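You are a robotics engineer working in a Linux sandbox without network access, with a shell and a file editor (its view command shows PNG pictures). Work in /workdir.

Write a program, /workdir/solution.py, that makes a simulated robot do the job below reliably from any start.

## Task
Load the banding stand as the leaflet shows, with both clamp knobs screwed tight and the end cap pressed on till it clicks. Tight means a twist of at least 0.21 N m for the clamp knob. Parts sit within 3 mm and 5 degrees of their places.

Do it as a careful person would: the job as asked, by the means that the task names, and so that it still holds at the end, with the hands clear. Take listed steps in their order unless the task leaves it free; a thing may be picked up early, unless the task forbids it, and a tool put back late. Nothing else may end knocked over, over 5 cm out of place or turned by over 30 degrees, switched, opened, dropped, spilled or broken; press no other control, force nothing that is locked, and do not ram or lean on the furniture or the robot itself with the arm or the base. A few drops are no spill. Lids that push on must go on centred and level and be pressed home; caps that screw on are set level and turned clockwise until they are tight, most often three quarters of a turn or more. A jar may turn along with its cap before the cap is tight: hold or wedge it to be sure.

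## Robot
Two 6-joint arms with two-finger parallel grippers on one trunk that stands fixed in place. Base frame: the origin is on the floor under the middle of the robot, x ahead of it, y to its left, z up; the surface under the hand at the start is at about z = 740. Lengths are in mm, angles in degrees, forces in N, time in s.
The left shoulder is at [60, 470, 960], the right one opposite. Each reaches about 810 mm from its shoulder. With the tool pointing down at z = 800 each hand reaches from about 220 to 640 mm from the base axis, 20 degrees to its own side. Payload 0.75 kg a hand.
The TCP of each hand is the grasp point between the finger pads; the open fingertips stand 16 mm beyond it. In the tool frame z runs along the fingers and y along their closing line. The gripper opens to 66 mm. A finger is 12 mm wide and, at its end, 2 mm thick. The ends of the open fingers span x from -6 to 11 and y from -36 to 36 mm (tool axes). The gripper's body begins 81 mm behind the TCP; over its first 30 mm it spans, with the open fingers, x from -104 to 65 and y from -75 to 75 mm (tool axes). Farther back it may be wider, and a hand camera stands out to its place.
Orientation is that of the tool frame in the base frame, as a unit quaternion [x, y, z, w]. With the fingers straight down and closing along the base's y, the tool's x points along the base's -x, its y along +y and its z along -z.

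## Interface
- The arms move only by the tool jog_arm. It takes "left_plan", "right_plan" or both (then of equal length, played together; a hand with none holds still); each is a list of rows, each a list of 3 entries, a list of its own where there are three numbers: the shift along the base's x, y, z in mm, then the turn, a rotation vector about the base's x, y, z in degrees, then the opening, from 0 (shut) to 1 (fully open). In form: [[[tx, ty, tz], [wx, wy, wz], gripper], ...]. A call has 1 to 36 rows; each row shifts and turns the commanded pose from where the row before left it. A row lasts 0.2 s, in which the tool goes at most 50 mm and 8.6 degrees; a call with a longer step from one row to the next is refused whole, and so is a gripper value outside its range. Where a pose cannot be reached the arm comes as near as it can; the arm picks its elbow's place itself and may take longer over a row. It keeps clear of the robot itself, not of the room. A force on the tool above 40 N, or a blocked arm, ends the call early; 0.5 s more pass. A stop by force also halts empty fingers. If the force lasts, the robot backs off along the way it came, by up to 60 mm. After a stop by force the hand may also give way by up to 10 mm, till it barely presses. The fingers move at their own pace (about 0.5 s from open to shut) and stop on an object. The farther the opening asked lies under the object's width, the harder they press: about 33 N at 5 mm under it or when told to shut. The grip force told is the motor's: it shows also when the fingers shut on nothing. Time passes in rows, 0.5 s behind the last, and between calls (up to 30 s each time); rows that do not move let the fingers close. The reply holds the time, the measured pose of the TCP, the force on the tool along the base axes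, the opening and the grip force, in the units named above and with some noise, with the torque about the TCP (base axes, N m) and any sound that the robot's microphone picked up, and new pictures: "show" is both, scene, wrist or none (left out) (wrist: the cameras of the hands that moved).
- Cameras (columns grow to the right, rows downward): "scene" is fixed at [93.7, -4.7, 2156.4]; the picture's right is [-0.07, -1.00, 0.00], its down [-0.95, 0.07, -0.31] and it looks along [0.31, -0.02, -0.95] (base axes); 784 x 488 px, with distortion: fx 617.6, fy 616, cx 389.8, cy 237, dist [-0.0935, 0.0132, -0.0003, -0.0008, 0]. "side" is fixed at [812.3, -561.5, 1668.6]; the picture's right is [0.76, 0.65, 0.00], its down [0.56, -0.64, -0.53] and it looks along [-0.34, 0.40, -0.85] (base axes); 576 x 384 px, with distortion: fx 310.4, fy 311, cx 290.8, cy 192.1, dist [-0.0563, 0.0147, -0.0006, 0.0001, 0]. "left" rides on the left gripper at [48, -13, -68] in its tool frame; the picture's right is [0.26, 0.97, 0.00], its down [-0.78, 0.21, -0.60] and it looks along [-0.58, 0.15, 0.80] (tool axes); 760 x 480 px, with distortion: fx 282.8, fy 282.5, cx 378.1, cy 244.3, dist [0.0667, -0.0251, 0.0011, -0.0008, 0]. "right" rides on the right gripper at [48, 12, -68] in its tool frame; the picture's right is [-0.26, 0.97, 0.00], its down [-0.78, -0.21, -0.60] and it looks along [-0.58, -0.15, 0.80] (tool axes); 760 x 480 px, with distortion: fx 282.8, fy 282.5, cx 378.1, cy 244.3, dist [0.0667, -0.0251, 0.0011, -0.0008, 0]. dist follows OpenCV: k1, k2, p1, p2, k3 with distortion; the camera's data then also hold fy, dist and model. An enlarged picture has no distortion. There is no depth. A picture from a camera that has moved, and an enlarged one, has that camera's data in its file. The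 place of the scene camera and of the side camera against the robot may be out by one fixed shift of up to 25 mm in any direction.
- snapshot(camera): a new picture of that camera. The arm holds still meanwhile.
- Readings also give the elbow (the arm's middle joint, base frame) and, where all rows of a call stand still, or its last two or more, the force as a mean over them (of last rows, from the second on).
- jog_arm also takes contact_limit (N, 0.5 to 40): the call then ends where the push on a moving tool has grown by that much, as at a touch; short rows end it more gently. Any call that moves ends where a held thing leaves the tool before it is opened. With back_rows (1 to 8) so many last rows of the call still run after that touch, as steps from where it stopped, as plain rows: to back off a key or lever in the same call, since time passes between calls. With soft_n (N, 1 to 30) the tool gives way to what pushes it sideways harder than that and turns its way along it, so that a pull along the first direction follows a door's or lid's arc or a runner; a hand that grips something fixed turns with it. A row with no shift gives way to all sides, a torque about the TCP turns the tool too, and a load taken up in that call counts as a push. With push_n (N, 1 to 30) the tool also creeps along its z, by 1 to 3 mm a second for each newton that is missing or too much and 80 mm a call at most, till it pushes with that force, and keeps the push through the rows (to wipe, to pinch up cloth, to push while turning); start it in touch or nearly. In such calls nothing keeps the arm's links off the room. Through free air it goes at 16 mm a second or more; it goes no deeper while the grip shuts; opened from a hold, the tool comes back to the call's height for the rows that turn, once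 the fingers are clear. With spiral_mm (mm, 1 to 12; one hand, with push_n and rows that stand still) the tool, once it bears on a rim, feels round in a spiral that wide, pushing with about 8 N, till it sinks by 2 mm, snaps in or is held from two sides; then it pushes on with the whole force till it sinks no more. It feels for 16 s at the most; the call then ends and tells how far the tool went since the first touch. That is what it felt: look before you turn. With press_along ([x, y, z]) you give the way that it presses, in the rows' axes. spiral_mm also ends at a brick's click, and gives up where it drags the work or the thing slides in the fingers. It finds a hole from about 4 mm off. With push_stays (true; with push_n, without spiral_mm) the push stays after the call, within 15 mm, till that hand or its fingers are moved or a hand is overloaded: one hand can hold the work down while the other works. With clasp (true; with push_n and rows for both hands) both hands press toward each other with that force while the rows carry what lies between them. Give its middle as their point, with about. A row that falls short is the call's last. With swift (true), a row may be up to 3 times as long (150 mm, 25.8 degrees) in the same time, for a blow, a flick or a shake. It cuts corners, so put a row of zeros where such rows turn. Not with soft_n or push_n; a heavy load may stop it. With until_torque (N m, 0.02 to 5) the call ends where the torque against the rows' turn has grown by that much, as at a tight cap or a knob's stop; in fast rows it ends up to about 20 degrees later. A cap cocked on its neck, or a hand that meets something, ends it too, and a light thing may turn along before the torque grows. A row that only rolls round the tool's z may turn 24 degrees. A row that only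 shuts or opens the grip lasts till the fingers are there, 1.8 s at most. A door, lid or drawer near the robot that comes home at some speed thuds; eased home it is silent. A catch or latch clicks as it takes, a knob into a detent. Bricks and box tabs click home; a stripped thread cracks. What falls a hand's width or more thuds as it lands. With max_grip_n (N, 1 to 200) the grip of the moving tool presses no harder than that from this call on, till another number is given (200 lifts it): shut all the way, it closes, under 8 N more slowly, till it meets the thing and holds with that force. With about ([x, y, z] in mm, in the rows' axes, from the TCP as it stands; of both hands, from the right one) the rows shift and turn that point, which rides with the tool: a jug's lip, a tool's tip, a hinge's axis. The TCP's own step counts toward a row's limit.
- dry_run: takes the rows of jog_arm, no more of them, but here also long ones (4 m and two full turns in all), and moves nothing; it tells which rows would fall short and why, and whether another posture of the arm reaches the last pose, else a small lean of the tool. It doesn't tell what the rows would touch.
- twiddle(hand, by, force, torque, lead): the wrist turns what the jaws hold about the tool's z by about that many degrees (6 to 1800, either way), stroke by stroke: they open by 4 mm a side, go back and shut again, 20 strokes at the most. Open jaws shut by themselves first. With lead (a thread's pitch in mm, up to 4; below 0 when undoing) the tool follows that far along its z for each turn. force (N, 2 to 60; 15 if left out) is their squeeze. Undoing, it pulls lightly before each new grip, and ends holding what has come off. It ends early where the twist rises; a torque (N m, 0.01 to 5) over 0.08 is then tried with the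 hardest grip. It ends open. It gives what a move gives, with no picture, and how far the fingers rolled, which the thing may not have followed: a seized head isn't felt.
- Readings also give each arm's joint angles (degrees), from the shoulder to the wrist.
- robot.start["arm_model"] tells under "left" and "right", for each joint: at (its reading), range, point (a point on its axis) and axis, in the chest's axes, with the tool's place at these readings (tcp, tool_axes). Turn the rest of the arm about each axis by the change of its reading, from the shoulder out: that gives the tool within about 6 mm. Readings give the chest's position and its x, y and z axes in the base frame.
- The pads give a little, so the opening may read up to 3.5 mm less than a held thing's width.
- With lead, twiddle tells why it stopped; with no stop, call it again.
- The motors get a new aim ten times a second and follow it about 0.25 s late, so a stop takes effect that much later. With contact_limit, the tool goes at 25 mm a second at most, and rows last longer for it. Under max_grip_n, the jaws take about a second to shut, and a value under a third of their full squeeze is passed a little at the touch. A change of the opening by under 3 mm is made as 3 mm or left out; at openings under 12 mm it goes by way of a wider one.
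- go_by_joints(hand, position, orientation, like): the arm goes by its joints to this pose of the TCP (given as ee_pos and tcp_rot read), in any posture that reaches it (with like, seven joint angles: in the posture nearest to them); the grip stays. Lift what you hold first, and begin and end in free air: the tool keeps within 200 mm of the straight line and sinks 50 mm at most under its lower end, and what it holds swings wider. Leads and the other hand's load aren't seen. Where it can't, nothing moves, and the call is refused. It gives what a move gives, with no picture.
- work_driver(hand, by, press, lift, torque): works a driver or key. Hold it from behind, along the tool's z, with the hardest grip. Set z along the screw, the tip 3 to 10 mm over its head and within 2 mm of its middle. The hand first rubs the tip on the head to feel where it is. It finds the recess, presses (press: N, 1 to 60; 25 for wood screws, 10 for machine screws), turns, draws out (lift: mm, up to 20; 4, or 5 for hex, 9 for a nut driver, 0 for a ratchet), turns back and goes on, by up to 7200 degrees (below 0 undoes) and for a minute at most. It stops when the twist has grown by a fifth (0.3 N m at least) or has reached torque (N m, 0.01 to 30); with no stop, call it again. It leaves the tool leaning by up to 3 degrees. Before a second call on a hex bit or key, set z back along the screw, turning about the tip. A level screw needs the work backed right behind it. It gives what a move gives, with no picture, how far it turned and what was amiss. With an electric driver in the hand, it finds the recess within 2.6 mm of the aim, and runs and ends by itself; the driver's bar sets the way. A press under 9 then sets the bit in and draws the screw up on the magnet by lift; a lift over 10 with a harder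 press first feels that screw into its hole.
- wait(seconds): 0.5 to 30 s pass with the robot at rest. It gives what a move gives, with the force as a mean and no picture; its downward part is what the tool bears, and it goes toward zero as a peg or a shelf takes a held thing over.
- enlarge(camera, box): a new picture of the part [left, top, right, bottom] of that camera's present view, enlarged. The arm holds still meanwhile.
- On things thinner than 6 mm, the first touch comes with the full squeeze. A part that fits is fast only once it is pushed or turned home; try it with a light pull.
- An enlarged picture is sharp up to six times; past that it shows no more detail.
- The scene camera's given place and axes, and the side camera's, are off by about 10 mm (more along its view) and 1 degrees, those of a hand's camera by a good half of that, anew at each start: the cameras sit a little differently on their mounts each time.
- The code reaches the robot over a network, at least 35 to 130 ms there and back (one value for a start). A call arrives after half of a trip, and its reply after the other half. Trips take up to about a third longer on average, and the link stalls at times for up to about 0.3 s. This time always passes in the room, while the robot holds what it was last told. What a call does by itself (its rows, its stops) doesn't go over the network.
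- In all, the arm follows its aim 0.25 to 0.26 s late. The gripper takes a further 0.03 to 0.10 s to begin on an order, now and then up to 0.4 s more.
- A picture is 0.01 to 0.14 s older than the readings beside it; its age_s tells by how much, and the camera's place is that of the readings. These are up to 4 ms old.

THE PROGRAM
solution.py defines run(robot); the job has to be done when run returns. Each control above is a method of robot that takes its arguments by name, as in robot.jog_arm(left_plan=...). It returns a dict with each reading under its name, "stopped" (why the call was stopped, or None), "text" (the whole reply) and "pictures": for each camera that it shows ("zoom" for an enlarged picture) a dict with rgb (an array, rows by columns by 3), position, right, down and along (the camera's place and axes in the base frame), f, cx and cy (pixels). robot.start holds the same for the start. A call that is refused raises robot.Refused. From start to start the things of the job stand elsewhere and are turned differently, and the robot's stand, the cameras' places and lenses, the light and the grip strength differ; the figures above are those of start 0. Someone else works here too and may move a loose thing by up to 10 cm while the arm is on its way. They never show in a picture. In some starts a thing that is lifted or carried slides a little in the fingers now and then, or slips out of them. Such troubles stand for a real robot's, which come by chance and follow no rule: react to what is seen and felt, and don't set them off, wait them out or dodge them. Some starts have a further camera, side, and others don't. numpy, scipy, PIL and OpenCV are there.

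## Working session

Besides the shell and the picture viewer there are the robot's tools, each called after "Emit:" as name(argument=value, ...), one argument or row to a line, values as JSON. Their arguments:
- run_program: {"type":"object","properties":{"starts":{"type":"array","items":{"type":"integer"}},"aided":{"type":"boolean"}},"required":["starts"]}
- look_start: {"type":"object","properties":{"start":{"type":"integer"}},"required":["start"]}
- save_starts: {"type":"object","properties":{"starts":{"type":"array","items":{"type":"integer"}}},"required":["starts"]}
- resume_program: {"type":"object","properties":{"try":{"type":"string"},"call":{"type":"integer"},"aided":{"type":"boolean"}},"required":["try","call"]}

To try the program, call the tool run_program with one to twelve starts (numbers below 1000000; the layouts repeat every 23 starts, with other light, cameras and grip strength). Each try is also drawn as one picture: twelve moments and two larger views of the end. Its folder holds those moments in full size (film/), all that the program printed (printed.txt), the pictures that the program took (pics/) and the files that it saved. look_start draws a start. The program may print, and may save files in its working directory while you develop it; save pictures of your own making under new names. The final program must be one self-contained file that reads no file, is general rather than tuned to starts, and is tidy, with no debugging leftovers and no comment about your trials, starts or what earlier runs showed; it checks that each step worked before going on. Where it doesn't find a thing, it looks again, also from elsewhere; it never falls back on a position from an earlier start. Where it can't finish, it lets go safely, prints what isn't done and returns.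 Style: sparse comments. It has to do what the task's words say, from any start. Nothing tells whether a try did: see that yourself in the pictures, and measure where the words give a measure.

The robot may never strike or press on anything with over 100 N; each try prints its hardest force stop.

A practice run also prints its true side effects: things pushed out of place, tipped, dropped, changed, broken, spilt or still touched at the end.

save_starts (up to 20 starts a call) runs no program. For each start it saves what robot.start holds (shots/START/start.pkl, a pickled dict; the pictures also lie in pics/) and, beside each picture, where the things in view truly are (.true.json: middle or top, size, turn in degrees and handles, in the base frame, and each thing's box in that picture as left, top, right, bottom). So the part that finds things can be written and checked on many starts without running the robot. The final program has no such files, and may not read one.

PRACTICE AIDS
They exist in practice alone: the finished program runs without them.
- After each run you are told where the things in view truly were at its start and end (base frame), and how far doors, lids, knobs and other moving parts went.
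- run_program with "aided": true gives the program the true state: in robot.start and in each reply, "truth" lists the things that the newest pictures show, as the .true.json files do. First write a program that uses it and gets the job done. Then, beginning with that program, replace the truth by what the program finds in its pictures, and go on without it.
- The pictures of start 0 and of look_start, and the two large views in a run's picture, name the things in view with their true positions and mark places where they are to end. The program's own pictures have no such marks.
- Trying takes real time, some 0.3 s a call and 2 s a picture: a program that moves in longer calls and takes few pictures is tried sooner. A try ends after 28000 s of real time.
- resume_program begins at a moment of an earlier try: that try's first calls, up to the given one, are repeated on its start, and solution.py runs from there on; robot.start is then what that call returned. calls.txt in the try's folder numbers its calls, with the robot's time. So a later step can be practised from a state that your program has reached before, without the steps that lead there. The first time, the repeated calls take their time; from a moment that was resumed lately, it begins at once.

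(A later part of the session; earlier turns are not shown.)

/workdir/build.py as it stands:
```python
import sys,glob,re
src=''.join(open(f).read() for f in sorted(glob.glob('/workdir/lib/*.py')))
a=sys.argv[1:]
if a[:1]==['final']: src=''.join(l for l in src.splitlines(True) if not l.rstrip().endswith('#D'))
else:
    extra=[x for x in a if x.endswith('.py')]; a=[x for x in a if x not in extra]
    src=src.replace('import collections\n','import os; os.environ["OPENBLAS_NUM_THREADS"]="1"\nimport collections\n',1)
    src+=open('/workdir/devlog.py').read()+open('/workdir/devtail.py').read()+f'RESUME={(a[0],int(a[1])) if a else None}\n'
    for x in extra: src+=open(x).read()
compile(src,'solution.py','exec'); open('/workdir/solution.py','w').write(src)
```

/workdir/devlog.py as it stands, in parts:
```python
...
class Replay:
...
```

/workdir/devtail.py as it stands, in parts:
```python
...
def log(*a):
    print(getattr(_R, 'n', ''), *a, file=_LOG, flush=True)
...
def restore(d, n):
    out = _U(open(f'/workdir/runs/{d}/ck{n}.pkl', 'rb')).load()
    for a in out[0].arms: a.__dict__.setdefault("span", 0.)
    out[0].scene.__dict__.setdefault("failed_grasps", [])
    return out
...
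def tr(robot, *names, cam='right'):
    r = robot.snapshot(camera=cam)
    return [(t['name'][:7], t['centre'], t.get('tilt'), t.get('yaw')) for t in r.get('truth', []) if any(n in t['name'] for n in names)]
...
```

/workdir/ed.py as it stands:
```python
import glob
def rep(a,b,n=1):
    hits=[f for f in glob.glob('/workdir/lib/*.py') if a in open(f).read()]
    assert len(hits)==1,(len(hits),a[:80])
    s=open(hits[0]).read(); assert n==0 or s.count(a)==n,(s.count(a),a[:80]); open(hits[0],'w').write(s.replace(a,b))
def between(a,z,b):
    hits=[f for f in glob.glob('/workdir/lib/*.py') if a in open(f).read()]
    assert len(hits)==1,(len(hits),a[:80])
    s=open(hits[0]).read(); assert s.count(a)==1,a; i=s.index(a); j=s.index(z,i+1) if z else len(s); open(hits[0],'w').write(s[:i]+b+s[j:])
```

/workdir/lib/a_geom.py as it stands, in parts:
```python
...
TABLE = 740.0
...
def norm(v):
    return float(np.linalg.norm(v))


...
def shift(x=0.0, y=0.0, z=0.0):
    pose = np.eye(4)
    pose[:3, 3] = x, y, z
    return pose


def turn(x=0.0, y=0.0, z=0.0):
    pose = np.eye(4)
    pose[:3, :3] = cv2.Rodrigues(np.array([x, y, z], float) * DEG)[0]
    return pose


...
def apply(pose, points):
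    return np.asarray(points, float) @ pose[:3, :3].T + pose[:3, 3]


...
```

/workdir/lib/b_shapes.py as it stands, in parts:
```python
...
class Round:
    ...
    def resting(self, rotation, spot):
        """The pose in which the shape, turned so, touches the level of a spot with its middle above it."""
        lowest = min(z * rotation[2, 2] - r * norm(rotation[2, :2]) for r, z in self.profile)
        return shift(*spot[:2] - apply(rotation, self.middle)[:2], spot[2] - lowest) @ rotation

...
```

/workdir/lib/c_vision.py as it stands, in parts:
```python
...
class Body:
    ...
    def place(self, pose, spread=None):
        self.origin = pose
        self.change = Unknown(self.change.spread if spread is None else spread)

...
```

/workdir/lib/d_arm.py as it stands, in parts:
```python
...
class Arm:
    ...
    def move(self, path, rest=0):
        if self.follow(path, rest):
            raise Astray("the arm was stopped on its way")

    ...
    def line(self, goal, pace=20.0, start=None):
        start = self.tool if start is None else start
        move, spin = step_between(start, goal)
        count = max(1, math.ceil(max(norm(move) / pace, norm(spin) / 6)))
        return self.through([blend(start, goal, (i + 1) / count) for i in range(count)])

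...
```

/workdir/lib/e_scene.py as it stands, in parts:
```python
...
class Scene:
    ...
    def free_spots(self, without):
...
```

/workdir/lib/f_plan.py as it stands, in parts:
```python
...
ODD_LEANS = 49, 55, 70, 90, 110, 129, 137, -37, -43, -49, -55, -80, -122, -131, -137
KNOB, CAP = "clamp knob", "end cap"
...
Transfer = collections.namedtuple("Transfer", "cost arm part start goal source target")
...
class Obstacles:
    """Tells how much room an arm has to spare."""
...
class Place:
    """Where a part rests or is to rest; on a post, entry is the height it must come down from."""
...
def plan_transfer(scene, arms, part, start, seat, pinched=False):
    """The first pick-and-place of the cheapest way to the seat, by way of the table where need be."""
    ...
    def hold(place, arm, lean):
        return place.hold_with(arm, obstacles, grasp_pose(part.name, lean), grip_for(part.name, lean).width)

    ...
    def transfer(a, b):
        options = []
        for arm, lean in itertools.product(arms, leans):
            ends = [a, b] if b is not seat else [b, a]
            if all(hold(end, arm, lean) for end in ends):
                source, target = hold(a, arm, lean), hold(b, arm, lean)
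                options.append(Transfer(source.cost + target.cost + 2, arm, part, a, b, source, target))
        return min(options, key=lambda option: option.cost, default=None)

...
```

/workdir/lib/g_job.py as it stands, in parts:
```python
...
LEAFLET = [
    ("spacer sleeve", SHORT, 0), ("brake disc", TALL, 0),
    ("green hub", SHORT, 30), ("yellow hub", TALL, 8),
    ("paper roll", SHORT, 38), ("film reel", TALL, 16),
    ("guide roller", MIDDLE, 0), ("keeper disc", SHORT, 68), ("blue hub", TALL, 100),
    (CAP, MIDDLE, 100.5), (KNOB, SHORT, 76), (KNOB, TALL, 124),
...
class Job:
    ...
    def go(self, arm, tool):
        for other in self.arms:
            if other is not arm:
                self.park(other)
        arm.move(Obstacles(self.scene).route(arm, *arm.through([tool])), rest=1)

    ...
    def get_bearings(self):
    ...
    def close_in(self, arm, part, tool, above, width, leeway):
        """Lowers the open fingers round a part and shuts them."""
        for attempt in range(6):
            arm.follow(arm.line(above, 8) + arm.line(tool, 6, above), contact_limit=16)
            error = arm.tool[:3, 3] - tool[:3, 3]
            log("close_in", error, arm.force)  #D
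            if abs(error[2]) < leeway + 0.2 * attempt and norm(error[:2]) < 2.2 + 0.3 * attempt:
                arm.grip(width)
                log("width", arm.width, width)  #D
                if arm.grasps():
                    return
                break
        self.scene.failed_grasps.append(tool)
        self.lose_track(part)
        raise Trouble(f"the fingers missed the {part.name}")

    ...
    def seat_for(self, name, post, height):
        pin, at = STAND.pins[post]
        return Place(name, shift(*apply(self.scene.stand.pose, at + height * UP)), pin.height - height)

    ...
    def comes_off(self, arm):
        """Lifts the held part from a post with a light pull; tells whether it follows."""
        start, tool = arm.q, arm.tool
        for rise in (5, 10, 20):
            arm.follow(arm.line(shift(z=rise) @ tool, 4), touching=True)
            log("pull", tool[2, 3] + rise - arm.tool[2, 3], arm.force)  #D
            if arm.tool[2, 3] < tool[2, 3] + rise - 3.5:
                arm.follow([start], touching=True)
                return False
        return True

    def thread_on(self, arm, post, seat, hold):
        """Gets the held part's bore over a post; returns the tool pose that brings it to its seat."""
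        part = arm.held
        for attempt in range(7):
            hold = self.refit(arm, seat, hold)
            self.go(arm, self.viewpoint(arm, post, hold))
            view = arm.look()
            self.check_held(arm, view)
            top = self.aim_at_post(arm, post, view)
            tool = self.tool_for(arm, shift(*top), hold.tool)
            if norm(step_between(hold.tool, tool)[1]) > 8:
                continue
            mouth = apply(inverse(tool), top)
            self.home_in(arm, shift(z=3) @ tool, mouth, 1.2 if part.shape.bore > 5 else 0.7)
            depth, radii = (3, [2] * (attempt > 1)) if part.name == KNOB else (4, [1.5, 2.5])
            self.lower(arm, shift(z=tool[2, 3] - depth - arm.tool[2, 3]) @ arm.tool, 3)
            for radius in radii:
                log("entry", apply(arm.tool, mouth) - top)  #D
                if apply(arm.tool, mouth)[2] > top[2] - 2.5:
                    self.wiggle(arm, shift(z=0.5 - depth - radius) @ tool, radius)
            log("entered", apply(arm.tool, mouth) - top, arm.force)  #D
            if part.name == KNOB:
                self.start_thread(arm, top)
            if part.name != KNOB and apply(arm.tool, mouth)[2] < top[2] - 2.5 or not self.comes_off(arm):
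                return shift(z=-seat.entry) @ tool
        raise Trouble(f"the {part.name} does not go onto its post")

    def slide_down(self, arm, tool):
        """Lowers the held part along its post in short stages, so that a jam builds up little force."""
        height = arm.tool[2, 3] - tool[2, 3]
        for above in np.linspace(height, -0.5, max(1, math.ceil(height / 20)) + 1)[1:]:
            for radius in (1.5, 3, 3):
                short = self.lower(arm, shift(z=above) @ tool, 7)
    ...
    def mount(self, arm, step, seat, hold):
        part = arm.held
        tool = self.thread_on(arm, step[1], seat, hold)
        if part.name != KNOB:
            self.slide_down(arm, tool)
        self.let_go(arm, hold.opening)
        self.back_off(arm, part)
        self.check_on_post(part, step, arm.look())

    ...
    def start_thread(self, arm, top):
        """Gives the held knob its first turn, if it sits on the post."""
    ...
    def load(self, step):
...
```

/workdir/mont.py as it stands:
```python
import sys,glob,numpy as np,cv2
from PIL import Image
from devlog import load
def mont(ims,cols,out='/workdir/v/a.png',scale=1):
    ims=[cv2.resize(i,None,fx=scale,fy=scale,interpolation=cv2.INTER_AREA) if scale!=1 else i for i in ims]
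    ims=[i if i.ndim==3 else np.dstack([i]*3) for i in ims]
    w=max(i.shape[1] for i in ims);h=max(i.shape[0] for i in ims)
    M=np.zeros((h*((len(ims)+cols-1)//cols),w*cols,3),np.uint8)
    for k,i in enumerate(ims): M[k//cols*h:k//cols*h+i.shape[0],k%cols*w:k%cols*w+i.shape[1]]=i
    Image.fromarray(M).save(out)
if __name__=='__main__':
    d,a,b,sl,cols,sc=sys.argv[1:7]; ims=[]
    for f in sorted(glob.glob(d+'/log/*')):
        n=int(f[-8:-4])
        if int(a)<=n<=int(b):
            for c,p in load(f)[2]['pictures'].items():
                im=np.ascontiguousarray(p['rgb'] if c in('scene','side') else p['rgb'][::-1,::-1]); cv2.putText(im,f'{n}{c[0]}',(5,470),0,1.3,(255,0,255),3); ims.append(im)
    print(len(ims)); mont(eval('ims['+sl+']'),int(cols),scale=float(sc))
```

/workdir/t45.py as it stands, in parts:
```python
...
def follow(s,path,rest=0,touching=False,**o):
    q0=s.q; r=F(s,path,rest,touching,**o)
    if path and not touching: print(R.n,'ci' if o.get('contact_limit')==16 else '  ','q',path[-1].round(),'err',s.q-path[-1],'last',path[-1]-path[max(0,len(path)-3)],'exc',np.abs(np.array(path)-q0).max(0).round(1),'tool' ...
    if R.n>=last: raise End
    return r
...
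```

```bash
cd /workdir && nproc && cat > t47.py <<'E'
import dev,sys
from dev import *
from multiprocessing import Pool
d,n='045_start5014',57
dev._R=R=Replay('runs/'+d,n); dev._LOG=open('/dev/null','w')
def one(a):
    x,y,h=a
    job,_=restore(d,n); sc=job.scene; step=LEAFLET[0]
    p=next(p for p in sc.parts if p.name==step[0]); seat=job.seat_for(*step)
    p.place(p.shape.resting(turn(z=h)@turn(y=90),np.array([x,y,TABLE])))
    task=sc,job.arms,p,Place(p.name,p.pose),seat
    mv=plan_transfer(*task)
    return '-' if mv is None else mv.arm.side[0].upper() if mv.goal is seat else mv.arm.side[0]
if __name__=='__main__':
    with Pool(4) as P:
        for x,y in ((620,20),(640,10),(660,-9),(690,-9),(720,-40),(700,-120),(740,-150)):
            print(x,y,''.join(P.map(one,[(x,y,h) for h in range(-90,90,15)])),flush=True)
E
time python t47.py; grep -ho "leaflet[^}]*" shots/*/pics/*scene*.true.json 2>/dev/null | head -3; python - <<'E'
import glob,json
for f in sorted(glob.glob('/workdir/shots/*/pics/*scene*.true.json'))[:24]:
    T=json.load(open(f)); T=T if isinstance(T,list) else T.get('things',T)
    print([(t['name'],t['centre'],t.get('size'),t.get('yaw')) for t in T if t['name'] in('leaflet','stand base')])
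E
```

```text
2
620 20 ---lll------
640 10 ------------
660 -9 ------------
690 -9 ------------
720 -40 ------------
700 -120 ------------
740 -150 ------------
leaflet", "centre": [770.0, -31.0, 873.0], "size": [420.0, 193.0, 265.0], "yaw": -97.0, "tilt": 0, "foot_top_z": [740.0, 1005.0], "box": [241, 34, 477, 179]
leaflet", "centre": [839.0, -152.0, 873.0], "size": [420.0, 193.0, 265.0], "yaw": -89.0, "tilt": 0, "foot_top_z": [740.0, 1005.0], "box": [193, -31, 427, 206]
leaflet", "centre": [770.0, -31.0, 873.0], "size": [420.0, 193.0, 265.0], "yaw": -96.0, "tilt": 0, "foot_top_z": [740.0, 1005.0], "box": [174, 317, 429, 506]
[('stand base', [477.0, -143.0, 813.0], [300.0, 110.0, 146.0], 17.0)]
[('stand base', [516.0, -26.0, 813.0], [300.0, 110.0, 146.0], -93.0)]
[('stand base', [485.0, -157.0, 813.0], [300.0, 110.0, 146.0], -179.0)]
[('stand base', [518.0, -158.0, 813.0], [300.0, 110.0, 146.0], -178.0)]
[('stand base', [576.0, -102.0, 813.0], [300.0, 110.0, 146.0], -91.0)]
[('stand base', [560.0, -43.0, 813.0], [300.0, 110.0, 146.0], -86.0)]
[('stand base', [464.0, -149.0, 813.0], [300.0, 110.0, 146.0], -10.0)]
[('stand base', [546.0, -5.0, 813.0], [300.0, 110.0, 146.0], -86.0)]
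[('stand base', [454.0, -195.0, 813.0], [300.0, 110.0, 146.0], 3.0)]
[('stand base', [518.0, -36.0, 813.0], [300.0, 110.0, 146.0], -87.0)]
[('stand base', [538.0, -64.0, 813.0], [300.0, 110.0, 146.0], -90.0)]
[('stand base', [508.0, -147.0, 813.0], [300.0, 110.0, 146.0], -176.0)]
[('stand base', [550.0, 31.0, 813.0], [300.0, 110.0, 146.0], -85.0)]
[('stand base', [526.0, -108.0, 813.0], [300.0, 110.0, 146.0], -93.0)]
[('stand base', [541.0, -173.0, 813.0], [300.0, 110.0, 146.0], 166.0)]
[('stand base', [538.0, -80.0, 813.0], [300.0, 110.0, 146.0], -93.0)]
[('stand base', [477.0, -143.0, 813.0], [300.0, 110.0, 146.0], 17.0)]
[('stand base', [516.0, -26.0, 813.0], [300.0, 110.0, 146.0], -93.0), ('leaflet', [770.0, -31.0, 873.0], [420.0, 193.0, 265.0], -97.0)]
[('stand base', [550.0, 31.0, 813.0], [300.0, 110.0, 146.0], -85.0)]
[('stand base', [551.0, -43.0, 813.0], [300.0, 110.0, 146.0], -89.0)]
[('stand base', [526.0, -133.0, 813.0], [300.0, 110.0, 146.0], -95.0)]
[('stand base', [554.0, -129.0, 813.0], [300.0, 110.0, 146.0], -87.0)]
[('stand base', [521.0, -177.0, 813.0], [300.0, 110.0, 146.0], -168.0), ('leaflet', [839.0, -152.0, 873.0], [420.0, 193.0, 265.0], -89.0)]
[('stand base', [532.0, -124.0, 813.0], [300.0, 110.0, 146.0], -83.0)]
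real	0m49.428s
user	1m35.886s
sys	0m0.378s
```

```bash
cd /workdir && mkdir -p old/lib_042 && cp lib/*.py old/lib_042/ && cat > x/e102.py <<'E'
from ed import *
rep('''        """Gets the held part's bore over a post; returns the tool pose that brings it to its seat."""''',
    '''        """Gets the held part far enough onto a post to be let go."""''')
rep('''                self.start_thread(arm, top)
            if part.name != KNOB and apply(arm.tool, mouth)[2] < top[2] - 2.5 or not self.comes_off(arm):
                return shift(z=-seat.entry) @ tool
''','''                self.start_thread(arm, top)
                if self.comes_off(arm):
                    continue
                return
            if apply(arm.tool, mouth)[2] < top[2] - 2.5:
                self.slide_down(arm, shift(z=-seat.entry) @ tool)
            if apply(arm.tool, mouth)[2] < top[2] - min(6, seat.entry / 3):
                return
            arm.move(arm.line(shift(z=20) @ arm.tool, 5))
''')
rep('''        tool = self.thread_on(arm, step[1], seat, hold)
        if part.name != KNOB:
            self.slide_down(arm, tool)
''','''        self.thread_on(arm, step[1], seat, hold)
''')
rep('''        for attempt in range(6):
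            arm.follow(arm.line(above, 8)''','''        for attempt in range(12):
            arm.follow(arm.line(above, 8)''')
rep('''leeway + 0.2 * attempt and norm(error[:2]) < 2.2 + 0.3 * attempt:''','''leeway + min(0.2 * attempt, 1) and norm(error[:2]) < min(2.2 + 0.3 * attempt, 3.7):''')
rep('''Lifts the held part from a post with a light pull''','''Lifts the held knob from a post with a light pull''')
E
PYTHONPATH=. python x/e102.py; grep -h "plan " runs/0[34]*/out.txt | grep direct | python -c "
import sys,re,collections
c=collections.Counter()
for l in sys.stdin:
    m=re.search(r'plan (.*) (left|right) .* tilt (\d+) \(([\d.]+), (\d+),.*\(([\d.]+), (\d+),',l)
    if int(m[3])>50 or int(m[7])>40: c[m[1],int(m[3])>50,int(m[5]),int(m[7])]+=1
for k,v in sorted(c.items()): print(k,v)
"
cat > t48.py <<'E'
import dev,sys
from dev import *
dev._LOG=open('/dev/null','w')
for d in sys.argv[1:]:
    n=min(int(re.search(r'ck(\d+)',f)[1]) for f in glob.glob(f'runs/{d}/ck*')) if (re:=__import__('re')) else 0
    dev._R=Replay('runs/'+d,n)
    job,_=restore(d,n); sc=job.scene; step=LEAFLET[0]
    p=next(p for p in sc.parts if p.name==step[0]); seat=job.seat_for(*step); ob=Obstacles(sc,p); arm=job.arms[1]
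    spots=sc.free_spots(p); sp=spots[np.linalg.norm(spots[:,:2]-(370,-300),axis=1).argmin()]
    print(d,p.middle,p.tilt)
    for l in (31,37,40,43,46,49,55,-37,-43,-49):
        print('  ',l,[h and round(h.cost,1) for h in (pl.hold(arm,ob,l) for pl in (Place(p.name,p.pose),Place(p.name,shift(*sp)),seat))])
E
python t48.py 045_start5014 045_start5022 035_start2400
```

```text
('blue hub', False, 43, 43) 3
('brake disc', False, 43, 43) 9
('clamp knob', False, 18, 55) 2
('clamp knob', False, 28, 43) 1
('clamp knob', False, 29, 43) 2
('clamp knob', False, 43, 43) 2
('end cap', False, 43, 43) 2
('end cap', True, 38, 49) 1
('film reel', False, 33, 43) 6
('film reel', False, 43, 43) 1
('film reel', True, 35, 55) 1
('green hub', False, 29, 43) 4
('green hub', False, 43, 43) 2
('guide roller', False, 43, 43) 4
('spacer sleeve', True, 26, 25) 1
('spacer sleeve', True, 36, 55) 3
('spacer sleeve', True, 37, 55) 3
('spacer sleeve', True, 38, 49) 1
('spacer sleeve', True, 38, 55) 1
('spacer sleeve', True, 40, 49) 3
('spacer sleeve', True, 41, 49) 1
('yellow hub', False, 34, 43) 1
('yellow hub', False, 43, 43) 4
045_start5014 [ 588.91 -259.28  750.32] 88.38004445985746
   31 [None, np.float64(1.6), np.float64(1.3)]
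   37 [None, np.float64(2.0), np.float64(1.2)]
   40 [None, np.float64(2.3), np.float64(1.4)]
   43 [None, np.float64(2.6), np.float64(1.6)]
   46 [None, np.float64(2.9), np.float64(2.0)]
   49 [None, np.float64(3.3), np.float64(2.3)]
   55 [np.float64(2.7), None, np.float64(3.1)]
   -37 [None, np.float64(1.8), np.float64(2.6)]
   -43 [None, np.float64(2.4), np.float64(3.0)]
   -49 [np.float64(2.4), np.float64(5.6), np.float64(3.7)]
045_start5022 [ 623.81 -413.7   750.59] 88.20214032267435
   31 [None, np.float64(1.5), np.float64(1.0)]
   37 [None, np.float64(2.0), np.float64(1.0)]
   40 [None, np.float64(2.3), np.float64(1.3)]
   43 [None, np.float64(2.6), np.float64(1.6)]
   46 [None, np.float64(3.0), np.float64(2.0)]
   49 [np.float64(8.5), np.float64(3.5), np.float64(2.3)]
   55 [np.float64(5.9), None, np.float64(3.1)]
   -37 [None, np.float64(1.8), np.float64(2.6)]
   -43 [None, np.float64(2.4), np.float64(3.0)]
   -49 [np.float64(6.6), np.float64(5.6), np.float64(3.7)]
035_start2400 [ 625.11 -414.83  750.5 ] 88.84921644453034
   31 [None, np.float64(1.5), np.float64(1.0)]
   37 [None, np.float64(2.0), np.float64(1.0)]
   40 [None, np.float64(2.2), np.float64(1.3)]
   43 [None, np.float64(2.5), np.float64(1.6)]
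   46 [None, np.float64(3.0), np.float64(2.0)]
   49 [np.float64(7.9), np.float64(3.5), np.float64(2.3)]
   55 [np.float64(5.2), None, np.float64(3.1)]
   -37 [None, np.float64(1.8), np.float64(2.6)]
   -43 [None, np.float64(2.4), np.float64(3.0)]
   -49 [np.float64(6.8), np.float64(5.6), np.float64(3.7)]
```

```bash
cd /workdir && cat > x/e103.py <<'E'
from ed import *
rep('''                options.append(Transfer(source.cost + target.cost + 2, arm, part, a, b, source, target))
''','''                # a hand that leans far cannot judge a post's distance well
                risk = 14 if b.entry is not None and lean in ODD_LEANS else 2
                options.append(Transfer(source.cost + target.cost + risk, arm, part, a, b, source, target))
''')
E
PYTHONPATH=. python x/e103.py; (timeout 540 python t41.py 0:45 > /tmp/s1.txt 2>&1 &  timeout 540 python t41.py 45:90 > /tmp/s2.txt 2>&1; wait); cat /tmp/s1.txt /tmp/s2.txt | cut -c1-200
cat > x/first_only.py <<'E'
def experiment(job, robot):
    job.get_bearings()
    job.load(LEAFLET[0])
    log(tr(robot,'sleeve'))
E
python build.py x/first_only.py; python -c "print([(s,s%23) for s in (5014,5022,31,2400,2392)])"; grep -l "plan spacer sleeve.*tilt [89]" runs/0[234]*/out.txt | sed 's/.*start//; s/\/.*//' | awk '{print $1%23}' | sort -n | uniq -c;  grep -lE "plan (end cap|clamp knob).*tilt ([3-9][0-9]|1[0-9][0-9])" runs/0[234]*/out.txt | sed 's/.*start//; s/\/.*//' | awk '{print $1%23}' | sort -n | uniq -c
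```

```text
8 arc 30 at [570. -44. 838.]
9 (clear guide roller for green hub)
18 (clear guide roller for brake disc)
30 (clear guide roller for green hub)
47 (clear guide roller for green hub)
50 arc 30 at [587. -52. 838.]
60 green hub k0 [691.0, 98.0, 763.0] r732 t15/-48 seat r437
67 (clear guide roller for brake disc)
69 (clear guide roller for green hub)
[(5014, 0), (5022, 8), (31, 8), (2400, 8), (2392, 0)]
      5 0
      1 2
      4 8
      4 10
      1 11
      1 16
      1 18
      1 20
      2 1
      3 3
      2 6
      2 9
      1 11
      2 15
      1 18
      1 22
```

Emit:
run_program(
  starts=[5014,5022,2400,2392,31,46],
  aided=true,
)

```text
start 5014: the program ran to its end; ended at 169 s after 95 calls; force stops 0; side effects: none; picture: runs/046_start5014/film.png
truly, at the start (base frame, mm): stand base middle [477.0, -143.0, 813.0], turned 17.0 degrees; brake disc middle [497.0, 144.0, 752.0], turned -84.0 degrees; yellow hub middle [533.0, -522.0, 760.0], turned -82.0 degrees; bundling film reel middle [561.0, 366.0, 798.0], turned -160.0 degrees; blue hub middle [487.0, 233.0, 760.0], turned -84.0 degrees; guide roller middle [586.0, 153.0, 798.0], turned -84.0 degrees; spacer sleeve middle [584.0, -265.0, 750.0], turned -166.0 degrees; green hub middle [458.0, 338.0, 764.0], turned 151.0 degrees; paper band roll middle [623.0, -537.0, 763.0], turned -103.0 degrees; keeper disc middle [519.0, -408.0, 752.0], turned 29.0 degrees; clamp knob middle [576.0, 243.0, 755.0], turned 96.0 degrees; clamp knob middle [635.0, -387.0, 755.0], turned 9.0 degrees; end cap middle [446.0, -357.0, 747.0], turned -162.0 degrees; hub board middle [565.0, -427.0, 753.0], turned -82.0 degrees; hub board middle [532.0, 238.0, 753.0], turned -84.0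 degrees
truly, at the end (base frame, mm): stand base middle [477.0, -143.0, 813.0], turned 17.0 degrees; brake disc middle [497.0, 144.0, 752.0], turned -84.0 degrees; yellow hub middle [533.0, -522.0, 760.0], turned -82.0 degrees; bundling film reel middle [561.0, 366.0, 798.0], turned -160.0 degrees; blue hub middle [487.0, 233.0, 760.0], turned -84.0 degrees; guide roller middle [586.0, 153.0, 798.0], turned -84.0 degrees; spacer sleeve middle [572.0, -114.0, 769.0], turned -153.0 degrees; green hub middle [458.0, 338.0, 764.0], turned 151.0 degrees; paper band roll middle [623.0, -537.0, 763.0], turned -103.0 degrees; keeper disc middle [519.0, -408.0, 752.0], turned 29.0 degrees; clamp knob middle [576.0, 243.0, 755.0], turned 96.0 degrees; clamp knob middle [635.0, -387.0, 755.0], turned 9.0 degrees; end cap middle [446.0, -357.0, 747.0], turned -162.0 degrees; leaflet middle [806.0, -29.0, 873.0], turned -82.0 degrees; hub board middle [565.0, -427.0, 753.0], turned -82.0 degrees; hub board middle [532.0, 238.0, 753.0], turned -84.0 degrees

start 5022: the program ran to its end; ended at 223 s after 118 calls; force stops 0; side effects: none; picture: runs/046_start5022/film.png
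truly, at the start (base frame, mm): stand base middle [482.0, -95.0, 813.0], turned 9.0 degrees; brake disc middle [485.0, 180.0, 752.0], turned -91.0 degrees; yellow hub middle [477.0, -491.0, 760.0], turned -177.0 degrees; bundling film reel middle [577.0, 359.0, 798.0], turned -91.0 degrees; blue hub middle [486.0, 270.0, 760.0], turned -91.0 degrees; guide roller middle [575.0, 179.0, 798.0], turned -91.0 degrees; spacer sleeve middle [634.0, -409.0, 750.0], turned 89.0 degrees; green hub middle [462.0, 409.0, 762.0], turned -146.0 degrees; paper band roll middle [562.0, -514.0, 763.0], turned -22.0 degrees; keeper disc middle [429.0, -355.0, 752.0], turned -36.0 degrees; clamp knob middle [640.0, 399.0, 747.0], turned 101.0 degrees; clamp knob middle [548.0, -356.0, 755.0], turned -22.0 degrees; end cap middle [639.0, -367.0, 747.0], turned -56.0 degrees; hub board middle [520.0, -385.0, 753.0], turned -91.0 degrees; hub board middle [531.0, 270.0, 753.0], turned -91.0 degrees
truly, at the end (base frame, mm): stand base middle [482.0, -95.0, 813.0], turned 9.0 degrees; brake disc middle [485.0, 180.0, 752.0], turned -91.0 degrees; yellow hub middle [477.0, -491.0, 760.0], turned -177.0 degrees; bundling film reel middle [577.0, 359.0, 798.0], turned -91.0 degrees; blue hub middle [486.0, 270.0, 760.0], turned -91.0 degrees; guide roller middle [575.0, 179.0, 798.0], turned -91.0 degrees; spacer sleeve middle [581.0, -81.0, 769.0], turned 148.0 degrees; green hub middle [462.0, 409.0, 762.0], turned -146.0 degrees; paper band roll middle [562.0, -514.0, 763.0], turned -22.0 degrees; keeper disc middle [429.0, -355.0, 752.0], turned -36.0 degrees; clamp knob middle [640.0, 399.0, 747.0], turned 101.0 degrees; clamp knob middle [548.0, -356.0, 755.0], turned -22.0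 degrees; end cap middle [639.0, -367.0, 747.0], turned -56.0 degrees; leaflet middle [803.0, -83.0, 873.0], turned -85.0 degrees; hub board middle [520.0, -385.0, 753.0], turned -91.0 degrees; hub board middle [531.0, 270.0, 753.0], turned -91.0 degrees

start 2400: the program ran to its end; ended at 565 s after 285 calls; force stops 0; side effects: none; picture: runs/046_start2400/film.png
truly, at the start (base frame, mm): stand base middle [482.0, -96.0, 813.0], turned 9.0 degrees; brake disc middle [485.0, 180.0, 752.0], turned -91.0 degrees; yellow hub middle [477.0, -491.0, 760.0], turned -177.0 degrees; bundling film reel middle [577.0, 359.0, 798.0], turned -91.0 degrees; blue hub middle [486.0, 270.0, 760.0], turned -91.0 degrees; guide roller middle [575.0, 179.0, 798.0], turned -91.0 degrees; spacer sleeve middle [634.0, -409.0, 750.0], turned 89.0 degrees; green hub middle [462.0, 409.0, 762.0], turned -146.0 degrees; paper band roll middle [562.0, -514.0, 763.0], turned -22.0 degrees; keeper disc middle [429.0, -356.0, 752.0], turned -36.0 degrees; clamp knob middle [640.0, 399.0, 747.0], turned 101.0 degrees; clamp knob middle [548.0, -357.0, 755.0], turned -22.0 degrees; end cap middle [639.0, -367.0, 747.0], turned -56.0 degrees; hub board middle [519.0, -385.0, 753.0], turned -91.0 degrees
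truly, at the end (base frame, mm): stand base middle [482.0, -96.0, 813.0], turned 9.0 degrees; brake disc middle [485.0, 180.0, 752.0], turned -91.0 degrees; yellow hub middle [477.0, -491.0, 760.0], turned -177.0 degrees; bundling film reel middle [577.0, 359.0, 798.0], turned -91.0 degrees; blue hub middle [486.0, 270.0, 760.0], turned -91.0 degrees; guide roller middle [575.0, 179.0, 798.0], turned -91.0 degrees; spacer sleeve middle [363.0, -185.0, 750.0], turned -94.0 degrees; green hub middle [462.0, 409.0, 762.0], turned -146.0 degrees; paper band roll middle [562.0, -514.0, 763.0], turned -22.0 degrees; keeper disc middle [429.0, -356.0, 752.0], turned -36.0 degrees; clamp knob middle [640.0, 399.0, 747.0], turned 101.0 degrees; clamp knob middle [548.0, -357.0, 755.0], turned -22.0 degrees; end cap middle [639.0, -367.0, 747.0], turned -56.0 degrees; hub board middle [519.0, -385.0, 753.0], turned -91.0 degrees; hub board middle [531.0, 269.0, 753.0], turned -91.0 degrees; leaflet middle [803.0, -83.0, 873.0], turned -85.0 degrees
Trying again: the spacer sleeve slipped out of the fingers.
Trying again: there is no way to grasp the spacer sleeve.
Trying again: there is no way to grasp the spacer sleeve.
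Trying again: there is no way to grasp the spacer sleeve.
Trying again: there is no way to grasp the spacer sleeve.
Trying again: there is no way to grasp the spacer sleeve.
Trying again: there is no way to grasp the spacer sleeve.
Trying again: there is no way to grasp the spacer sleeve.
py", line 2059, in load
    if self.advance(step, min(2.5 + 0.2 * moves, 3.6)):
       ~~~~~~~~~~~~^^^^^^^^^^^^^^^^^^^^^^^^^^^^^^^^^^^
  File "solution.py", line 2041, in advance
    raise Trouble(f"there is no way to grasp the {name}")
<run_path>.Trouble: there is no way to grasp the spacer sleeve

start 2392: the program ran to its end; ended at 178 s after 97 calls; force stops 0; side effects: none; picture: runs/046_start2392/film.png
truly, at the start (base frame, mm): stand base middle [477.0, -143.0, 813.0], turned 17.0 degrees; brake disc middle [497.0, 144.0, 752.0], turned -84.0 degrees; yellow hub middle [533.0, -522.0, 760.0], turned -82.0 degrees; bundling film reel middle [561.0, 366.0, 798.0], turned -160.0 degrees; blue hub middle [487.0, 233.0, 760.0], turned -84.0 degrees; guide roller middle [586.0, 153.0, 798.0], turned -84.0 degrees; spacer sleeve middle [584.0, -265.0, 750.0], turned -166.0 degrees; green hub middle [458.0, 338.0, 764.0], turned 151.0 degrees; paper band roll middle [623.0, -537.0, 763.0], turned -103.0 degrees; keeper disc middle [519.0, -408.0, 752.0], turned 29.0 degrees; clamp knob middle [576.0, 243.0, 755.0], turned 96.0 degrees; clamp knob middle [635.0, -387.0, 755.0], turned 9.0 degrees; end cap middle [446.0, -357.0, 747.0], turned -162.0 degrees; hub board middle [532.0, 238.0, 753.0], turned -84.0 degrees; hub board middle [565.0, -427.0, 753.0], turned -82.0 degrees
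truly, at the end (base frame, mm):

start 31: the program ran to its end; ended at 233 s after 128 calls; force stops 0; side effects: none; picture: runs/046_start31/film.png
truly, at the start (base frame, mm): stand base middle [482.0, -96.0, 813.0], turned 9.0 degrees; brake disc middle [485.0, 180.0, 752.0], turned -91.0 degrees; yellow hub middle [477.0, -491.0, 760.0], turned -177.0 degrees; bundling film reel middle [577.0, 359.0, 798.0], turned -91.0 degrees; blue hub middle [486.0, 270.0, 760.0], turned -91.0 degrees; guide roller middle [575.0, 179.0, 798.0], turned -91.0 degrees; spacer sleeve middle [634.0, -409.0, 750.0], turned 89.0 degrees; green hub middle [462.0, 409.0, 762.0], turned -146.0 degrees; paper band roll middle [562.0, -514.0, 763.0], turned -22.0 degrees; keeper disc middle [429.0, -356.0, 752.0], turned -36.0 degrees; clamp knob middle [640.0, 399.0, 747.0], turned 101.0 degrees; clamp knob middle [548.0, -357.0, 755.0], turned -22.0 degrees; end cap middle [639.0, -367.0, 747.0], turned -56.0 degrees; hub board middle [519.0, -385.0, 753.0], turned -91.0 degrees
truly, at the end (base frame, mm): stand base middle [482.0, -96.0, 813.0], turned 9.0 degrees; brake disc middle [485.0, 180.0, 752.0], turned -91.0 degrees; yellow hub middle [477.0, -491.0, 760.0], turned -177.0 degrees; bundling film reel middle [577.0, 359.0, 798.0], turned -91.0 degrees; blue hub middle [486.0, 270.0, 760.0], turned -91.0 degrees; guide roller middle [575.0, 179.0, 798.0], turned -91.0 degrees; spacer sleeve middle [581.0, -81.0, 769.0], turned 146.0 degrees; green hub middle [462.0, 409.0, 762.0], turned -146.0 degrees; paper band roll middle [562.0, -514.0, 763.0], turned -22.0 degrees; keeper disc middle [429.0, -356.0, 752.0], turned -36.0 degrees; clamp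 knob middle [640.0, 399.0, 747.0], turned 101.0 degrees; clamp knob middle [548.0, -357.0, 755.0], turned -22.0 degrees; end cap middle [639.0, -367.0, 747.0], turned -56.0 degrees; leaflet middle [803.0, -83.0, 873.0], turned -85.0 degrees; hub board middle [519.0, -385.0, 753.0], turned -91.0 degrees; hub board middle [531.0, 269.0, 753.0], turned -91.0 degrees

start 46: the program ran to its end; ended at 167 s after 94 calls; force stops 0; side effects: none; picture: runs/046_start46/film.png
truly, at the start (base frame, mm): stand base middle [477.0, -143.0, 813.0], turned 17.0 degrees; brake disc middle [497.0, 144.0, 752.0], turned -84.0 degrees; yellow hub middle [533.0, -522.0, 760.0], turned -82.0 degrees; bundling film reel middle [561.0, 366.0, 798.0], turned -160.0 degrees; blue hub middle [487.0, 233.0, 760.0], turned -84.0 degrees; guide roller middle [586.0, 153.0, 798.0], turned -84.0 degrees; spacer sleeve middle [584.0, -265.0, 750.0], turned -166.0 degrees; green hub middle [458.0, 338.0, 764.0], turned 151.0 degrees; paper band roll middle [623.0, -537.0, 763.0], turned -103.0 degrees; keeper disc middle [519.0, -408.0, 752.0], turned 29.0 degrees; clamp knob middle [576.0, 243.0, 755.0], turned 96.0 degrees; clamp knob middle [635.0, -387.0, 755.0], turned 9.0 degrees; end cap middle [446.0, -357.0, 747.0], turned -162.0 degrees; hub board middle [565.0, -427.0, 753.0], turned -82.0 degrees; hub board middle [532.0, 238.0, 753.0], turned -84.0 degrees
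truly, at the end (base frame, mm): stand base middle [477.0, -143.0, 813.0], turned 17.0 degrees; brake disc middle [497.0, 144.0, 752.0], turned -84.0 degrees; yellow hub middle [533.0, -522.0, 760.0], turned -82.0 degrees; bundling film reel middle [561.0, 366.0, 798.0], turned -160.0 degrees; blue hub middle [487.0, 233.0, 760.0], turned -84.0 degrees; guide roller middle [586.0, 153.0, 798.0], turned -84.0 degrees; spacer sleeve middle [573.0, -114.0, 769.0], turned -153.0 degrees; green hub middle [458.0, 338.0, 764.0], turned 151.0 degrees; paper band roll middle [623.0, -537.0, 763.0], turned -103.0 degrees; keeper disc middle [519.0, -408.0, 752.0], turned 29.0 degrees; clamp knob middle [576.0, 243.0, 755.0], turned 96.0 degrees; clamp knob middle [635.0, -387.0, 755.0], turned 9.0 degrees; end cap middle [446.0, -357.0, 747.0], turned -162.0 degrees; leaflet middle [806.0, -29.0, 873.0], turned -82.0 degrees; hub board middle [565.0, -427.0, 753.0], turned -82.0 degrees; hub board middle [532.0, 238.0, 753.0], turned -84.0 degrees
```

```bash
cd /workdir && cp old/final_042.py solution.py; for s in 5014 5022 2392 31 46; do echo "# $s"; grep -E "plan|entered|seated|TROUBLE|spacer ', " runs/046_start$s/out.txt | cut -c1-170; done; head -40 runs/046_start2400/out.txt | cut -c1-190; python mont.py runs/046_start2400 58 100 ":12" 3 0.6
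```

```text
# 5014
57 plan spacer sleeve right 13.6 [ 358. -316.  755.] tilt 88 (2.5, 43, [8, 66, 48, 44, 77, -112]) (5.6, 49, [28, 53, 80, -1, 96, -1])
72 plan spacer sleeve right 3.5 direct tilt 0 (0.5, 18, [37, 21, 130, -39, 27, 102]) (1.0, 18, [34, 59, 49, 6, 55, -19])
86 entered [ 0.8 -0.6 -5. ] [ 0.4 -0.4  1.3]
94 seated [-1.1 -1.1  1.3] 0.4
95 [('spacer ', [572.0, -114.0, 769.0], 180, -153.0)]
# 5022
57 plan spacer sleeve right 12.4 [ 358. -220.  751.] tilt 88 (0.2, 22, [7, 45, 83, -5, 30, 11]) (0.8, 20, [48, 25, 124, -42, 22, 86])
84 plan spacer sleeve right 8.4 direct tilt 90 (4.8, 47, [29, 56, 72, 21, 94, 22]) (1.6, 43, [27, 58, 61, 51, 45, -85])
100 entered [2.6 2.1 1.9] [6.8 3.7 2. ]
107 entered [ 0.7 -0.3 -5.9] [ 7.1  2.6 -1.1]
117 seated [-0.6 -2.6  0.4] 0.6
118 [('spacer ', [581.0, -81.0, 769.0], 0, 148.0)]
# 2392
57 plan spacer sleeve right 12.7 [294.  68. 755.] tilt 89 (5.3, 43, [7, 59, 62, 48, 65, 55]) (2.5, 49, [51, 65, 52, 53, 72, -111])
74 plan spacer sleeve right 3.0 direct tilt 0 (0.0, 18, [64, 51, 68, 11, 45, -33]) (1.0, 18, [34, 59, 49, 6, 55, -19])
88 entered [-0.   0.7 -4.7] [ 7.6  4.8 -1.3]
96 seated [-0.9 -0.5  0.3] 0.2
# 31
57 plan spacer sleeve right 12.4 [ 358. -220.  751.] tilt 87 (0.2, 23, [7, 44, 84, -6, 29, 13]) (0.8, 20, [48, 25, 124, -42, 22, 86])
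84 plan spacer sleeve right 11.8 [294.  68. 755.] tilt 90 (2.3, 41, [29, 52, 77, 19, 88, 23]) (4.0, 49, [59, 46, 94, 101, 24, -124])
100 plan spacer sleeve right 3.5 direct tilt 0 (0.5, 31, [62, 47, 81, 32, 27, -53]) (1.0, 31, [30, 60, 50, 30, 52, -65])
117 entered [ 0.4  0.  -6.9] [ 7.9  3.4 -1.2]
127 seated [-0.4 -1.6  0.5] 0.2
128 [('spacer ', [581.0, -81.0, 769.0], 0, 146.0)]
# 46
57 plan spacer sleeve right 13.1 [ 358. -316.  755.] tilt 89 (2.0, 42, [8, 64, 51, 43, 76, -112]) (5.6, 49, [28, 53, 80, -1, 96, -1])
72 plan spacer sleeve right 3.5 direct tilt 0 (0.5, 18, [37, 21, 130, -39, 27, 102]) (0.9, 18, [34, 59, 49, 6, 54, -19])
85 entered [-0.6 -1.  -5.2] [-4.  -2.4  1.8]
93 seated [-0.2 -0.7  1. ] 0.2
94 [('spacer ', [573.0, -114.0, 769.0], 180, -153.0)]
57 survey ['end cap']
63 LOOK_FOR end cap 130 3 0.89 (array([ 630.9, -371.9,  747.8]), 0)
63 ==== CHECKPOINT spacer sleeve t None cpu 45
63 plan spacer sleeve right 12.4 [ 358. -220.  751.] tilt 89 (0.2, 21, [7, 45, 82, -5, 32, 13]) (0.8, 20, [48, 25, 124, -42, 22, 86])
65 confirm spacer sleeve 0.86 [0.2 0.2 0.1] 0.6 [100, 96]
67 confirm spacer sleeve 0.93 [-0.3  0.3  0. ] 0.7 [100, 95]
68 close_in [1.3 0.2 1.4] [-3.4 -0.3  1.6]
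69 width 19.4 22
71 confirm spacer sleeve 1.04 [ 0.2  0.  -0.4] 0.3 [100, 96]
73 confirm spacer sleeve 1.0 [ 0.  0. -0.] 0.0 [100, 96]
75 lower 0.0 [-0.5  0.1  0.8] [-0.4  0.1  3.1] 19.4
78 ==== CHECKPOINT spacer sleeve t 158.1 cpu 54
84 LOOK_FOR spacer sleeve 230 3 0.74 (array([ 358.4, -219.9,  751.1]), 89)
90 LOOK_FOR spacer sleeve 130 3 0.85 (array([ 358.3, -219.8,  750.8]), 89)
90 plan spacer sleeve right 7.8 direct tilt 89 (4.2, 46, [29, 55, 73, 21, 93, 22]) (1.6, 43, [27, 58, 60, 51, 45, -85])
92 confirm spacer sleeve 0.8 [-0.2 -0.1 -0.5] 1.5 [100, 96]
94 confirm spacer sleeve 0.72 [ 0.  -0.1 -0.1] 0.4 [100, 96]
95 close_in [-0.5  0.5  0.4] [-4.5 -1.5  1.5]
96 width 19.4 22
97 STOP stopped in row 5 (right hand): the held thing left the tool; the commanded pose is now the measured 
97 TROUBLE the spacer sleeve slipped out of the fingers
100 ==== CHECKPOINT spacer sleeve t 194.5 cpu 59
106 LOOK_FOR spacer sleeve 230 3 0.68 (array([ 355.8, -188.2,  751.1]), 90)
112 LOOK_FOR spacer sleeve 130 3 0.86 (array([ 355.6, -188.1,  751. ]), 89)
112 TROUBLE there is no way to grasp the spacer sleeve
113 ==== CHECKPOINT spacer sleeve t 219.6 cpu 65
119 LOOK_FOR spacer sleeve 230 3 0.64 (array([ 355.8, -188.1,  750.8]), 89)
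125 LOOK_FOR spacer sleeve 130 3 0.87 (array([ 355.7, -187.6,  750.4]), 89)
125 TROUBLE there is no way to grasp the spacer sleeve
180 confirm  0.78 [0.1 0.1 0. ] 0.0 [100, 96]
180 confirm  0.83 [ 0.1 -0.1  0. ] 0.0 [100, 96]
180 confirm  0.7 [0.1 0.  0. ] 0.0 [100, 96]
180 confirm brake disc 0.88 [-0.   0.1  0.3] 0.0 [100, 96]
180 confirm yellow hub 0.86 [0.1 0.1 0.3] 0.1 [100, 96]
180 confirm blue hub 0.87 [0.  0.1 0.3] 0.0 [100, 96]
180 confirm green hub 0.81 [ 0.  -0.3  0.4] 0.2 [100, 96]
180 confirm guide roller 0.92 [0.  0.3 0.2] 0.1 [100, 96]
180 confirm film reel 0.81 [-0.  -0.  -0.1] 0.0 [100, 96]
180 confirm paper roll 0.86 [-0.  -0.1 -0.1] 0.5 [100, 96]
180 confirm keeper disc 0.89 [ 0.1 -0.1  0. ] 0.1 [100, 96]
15
```

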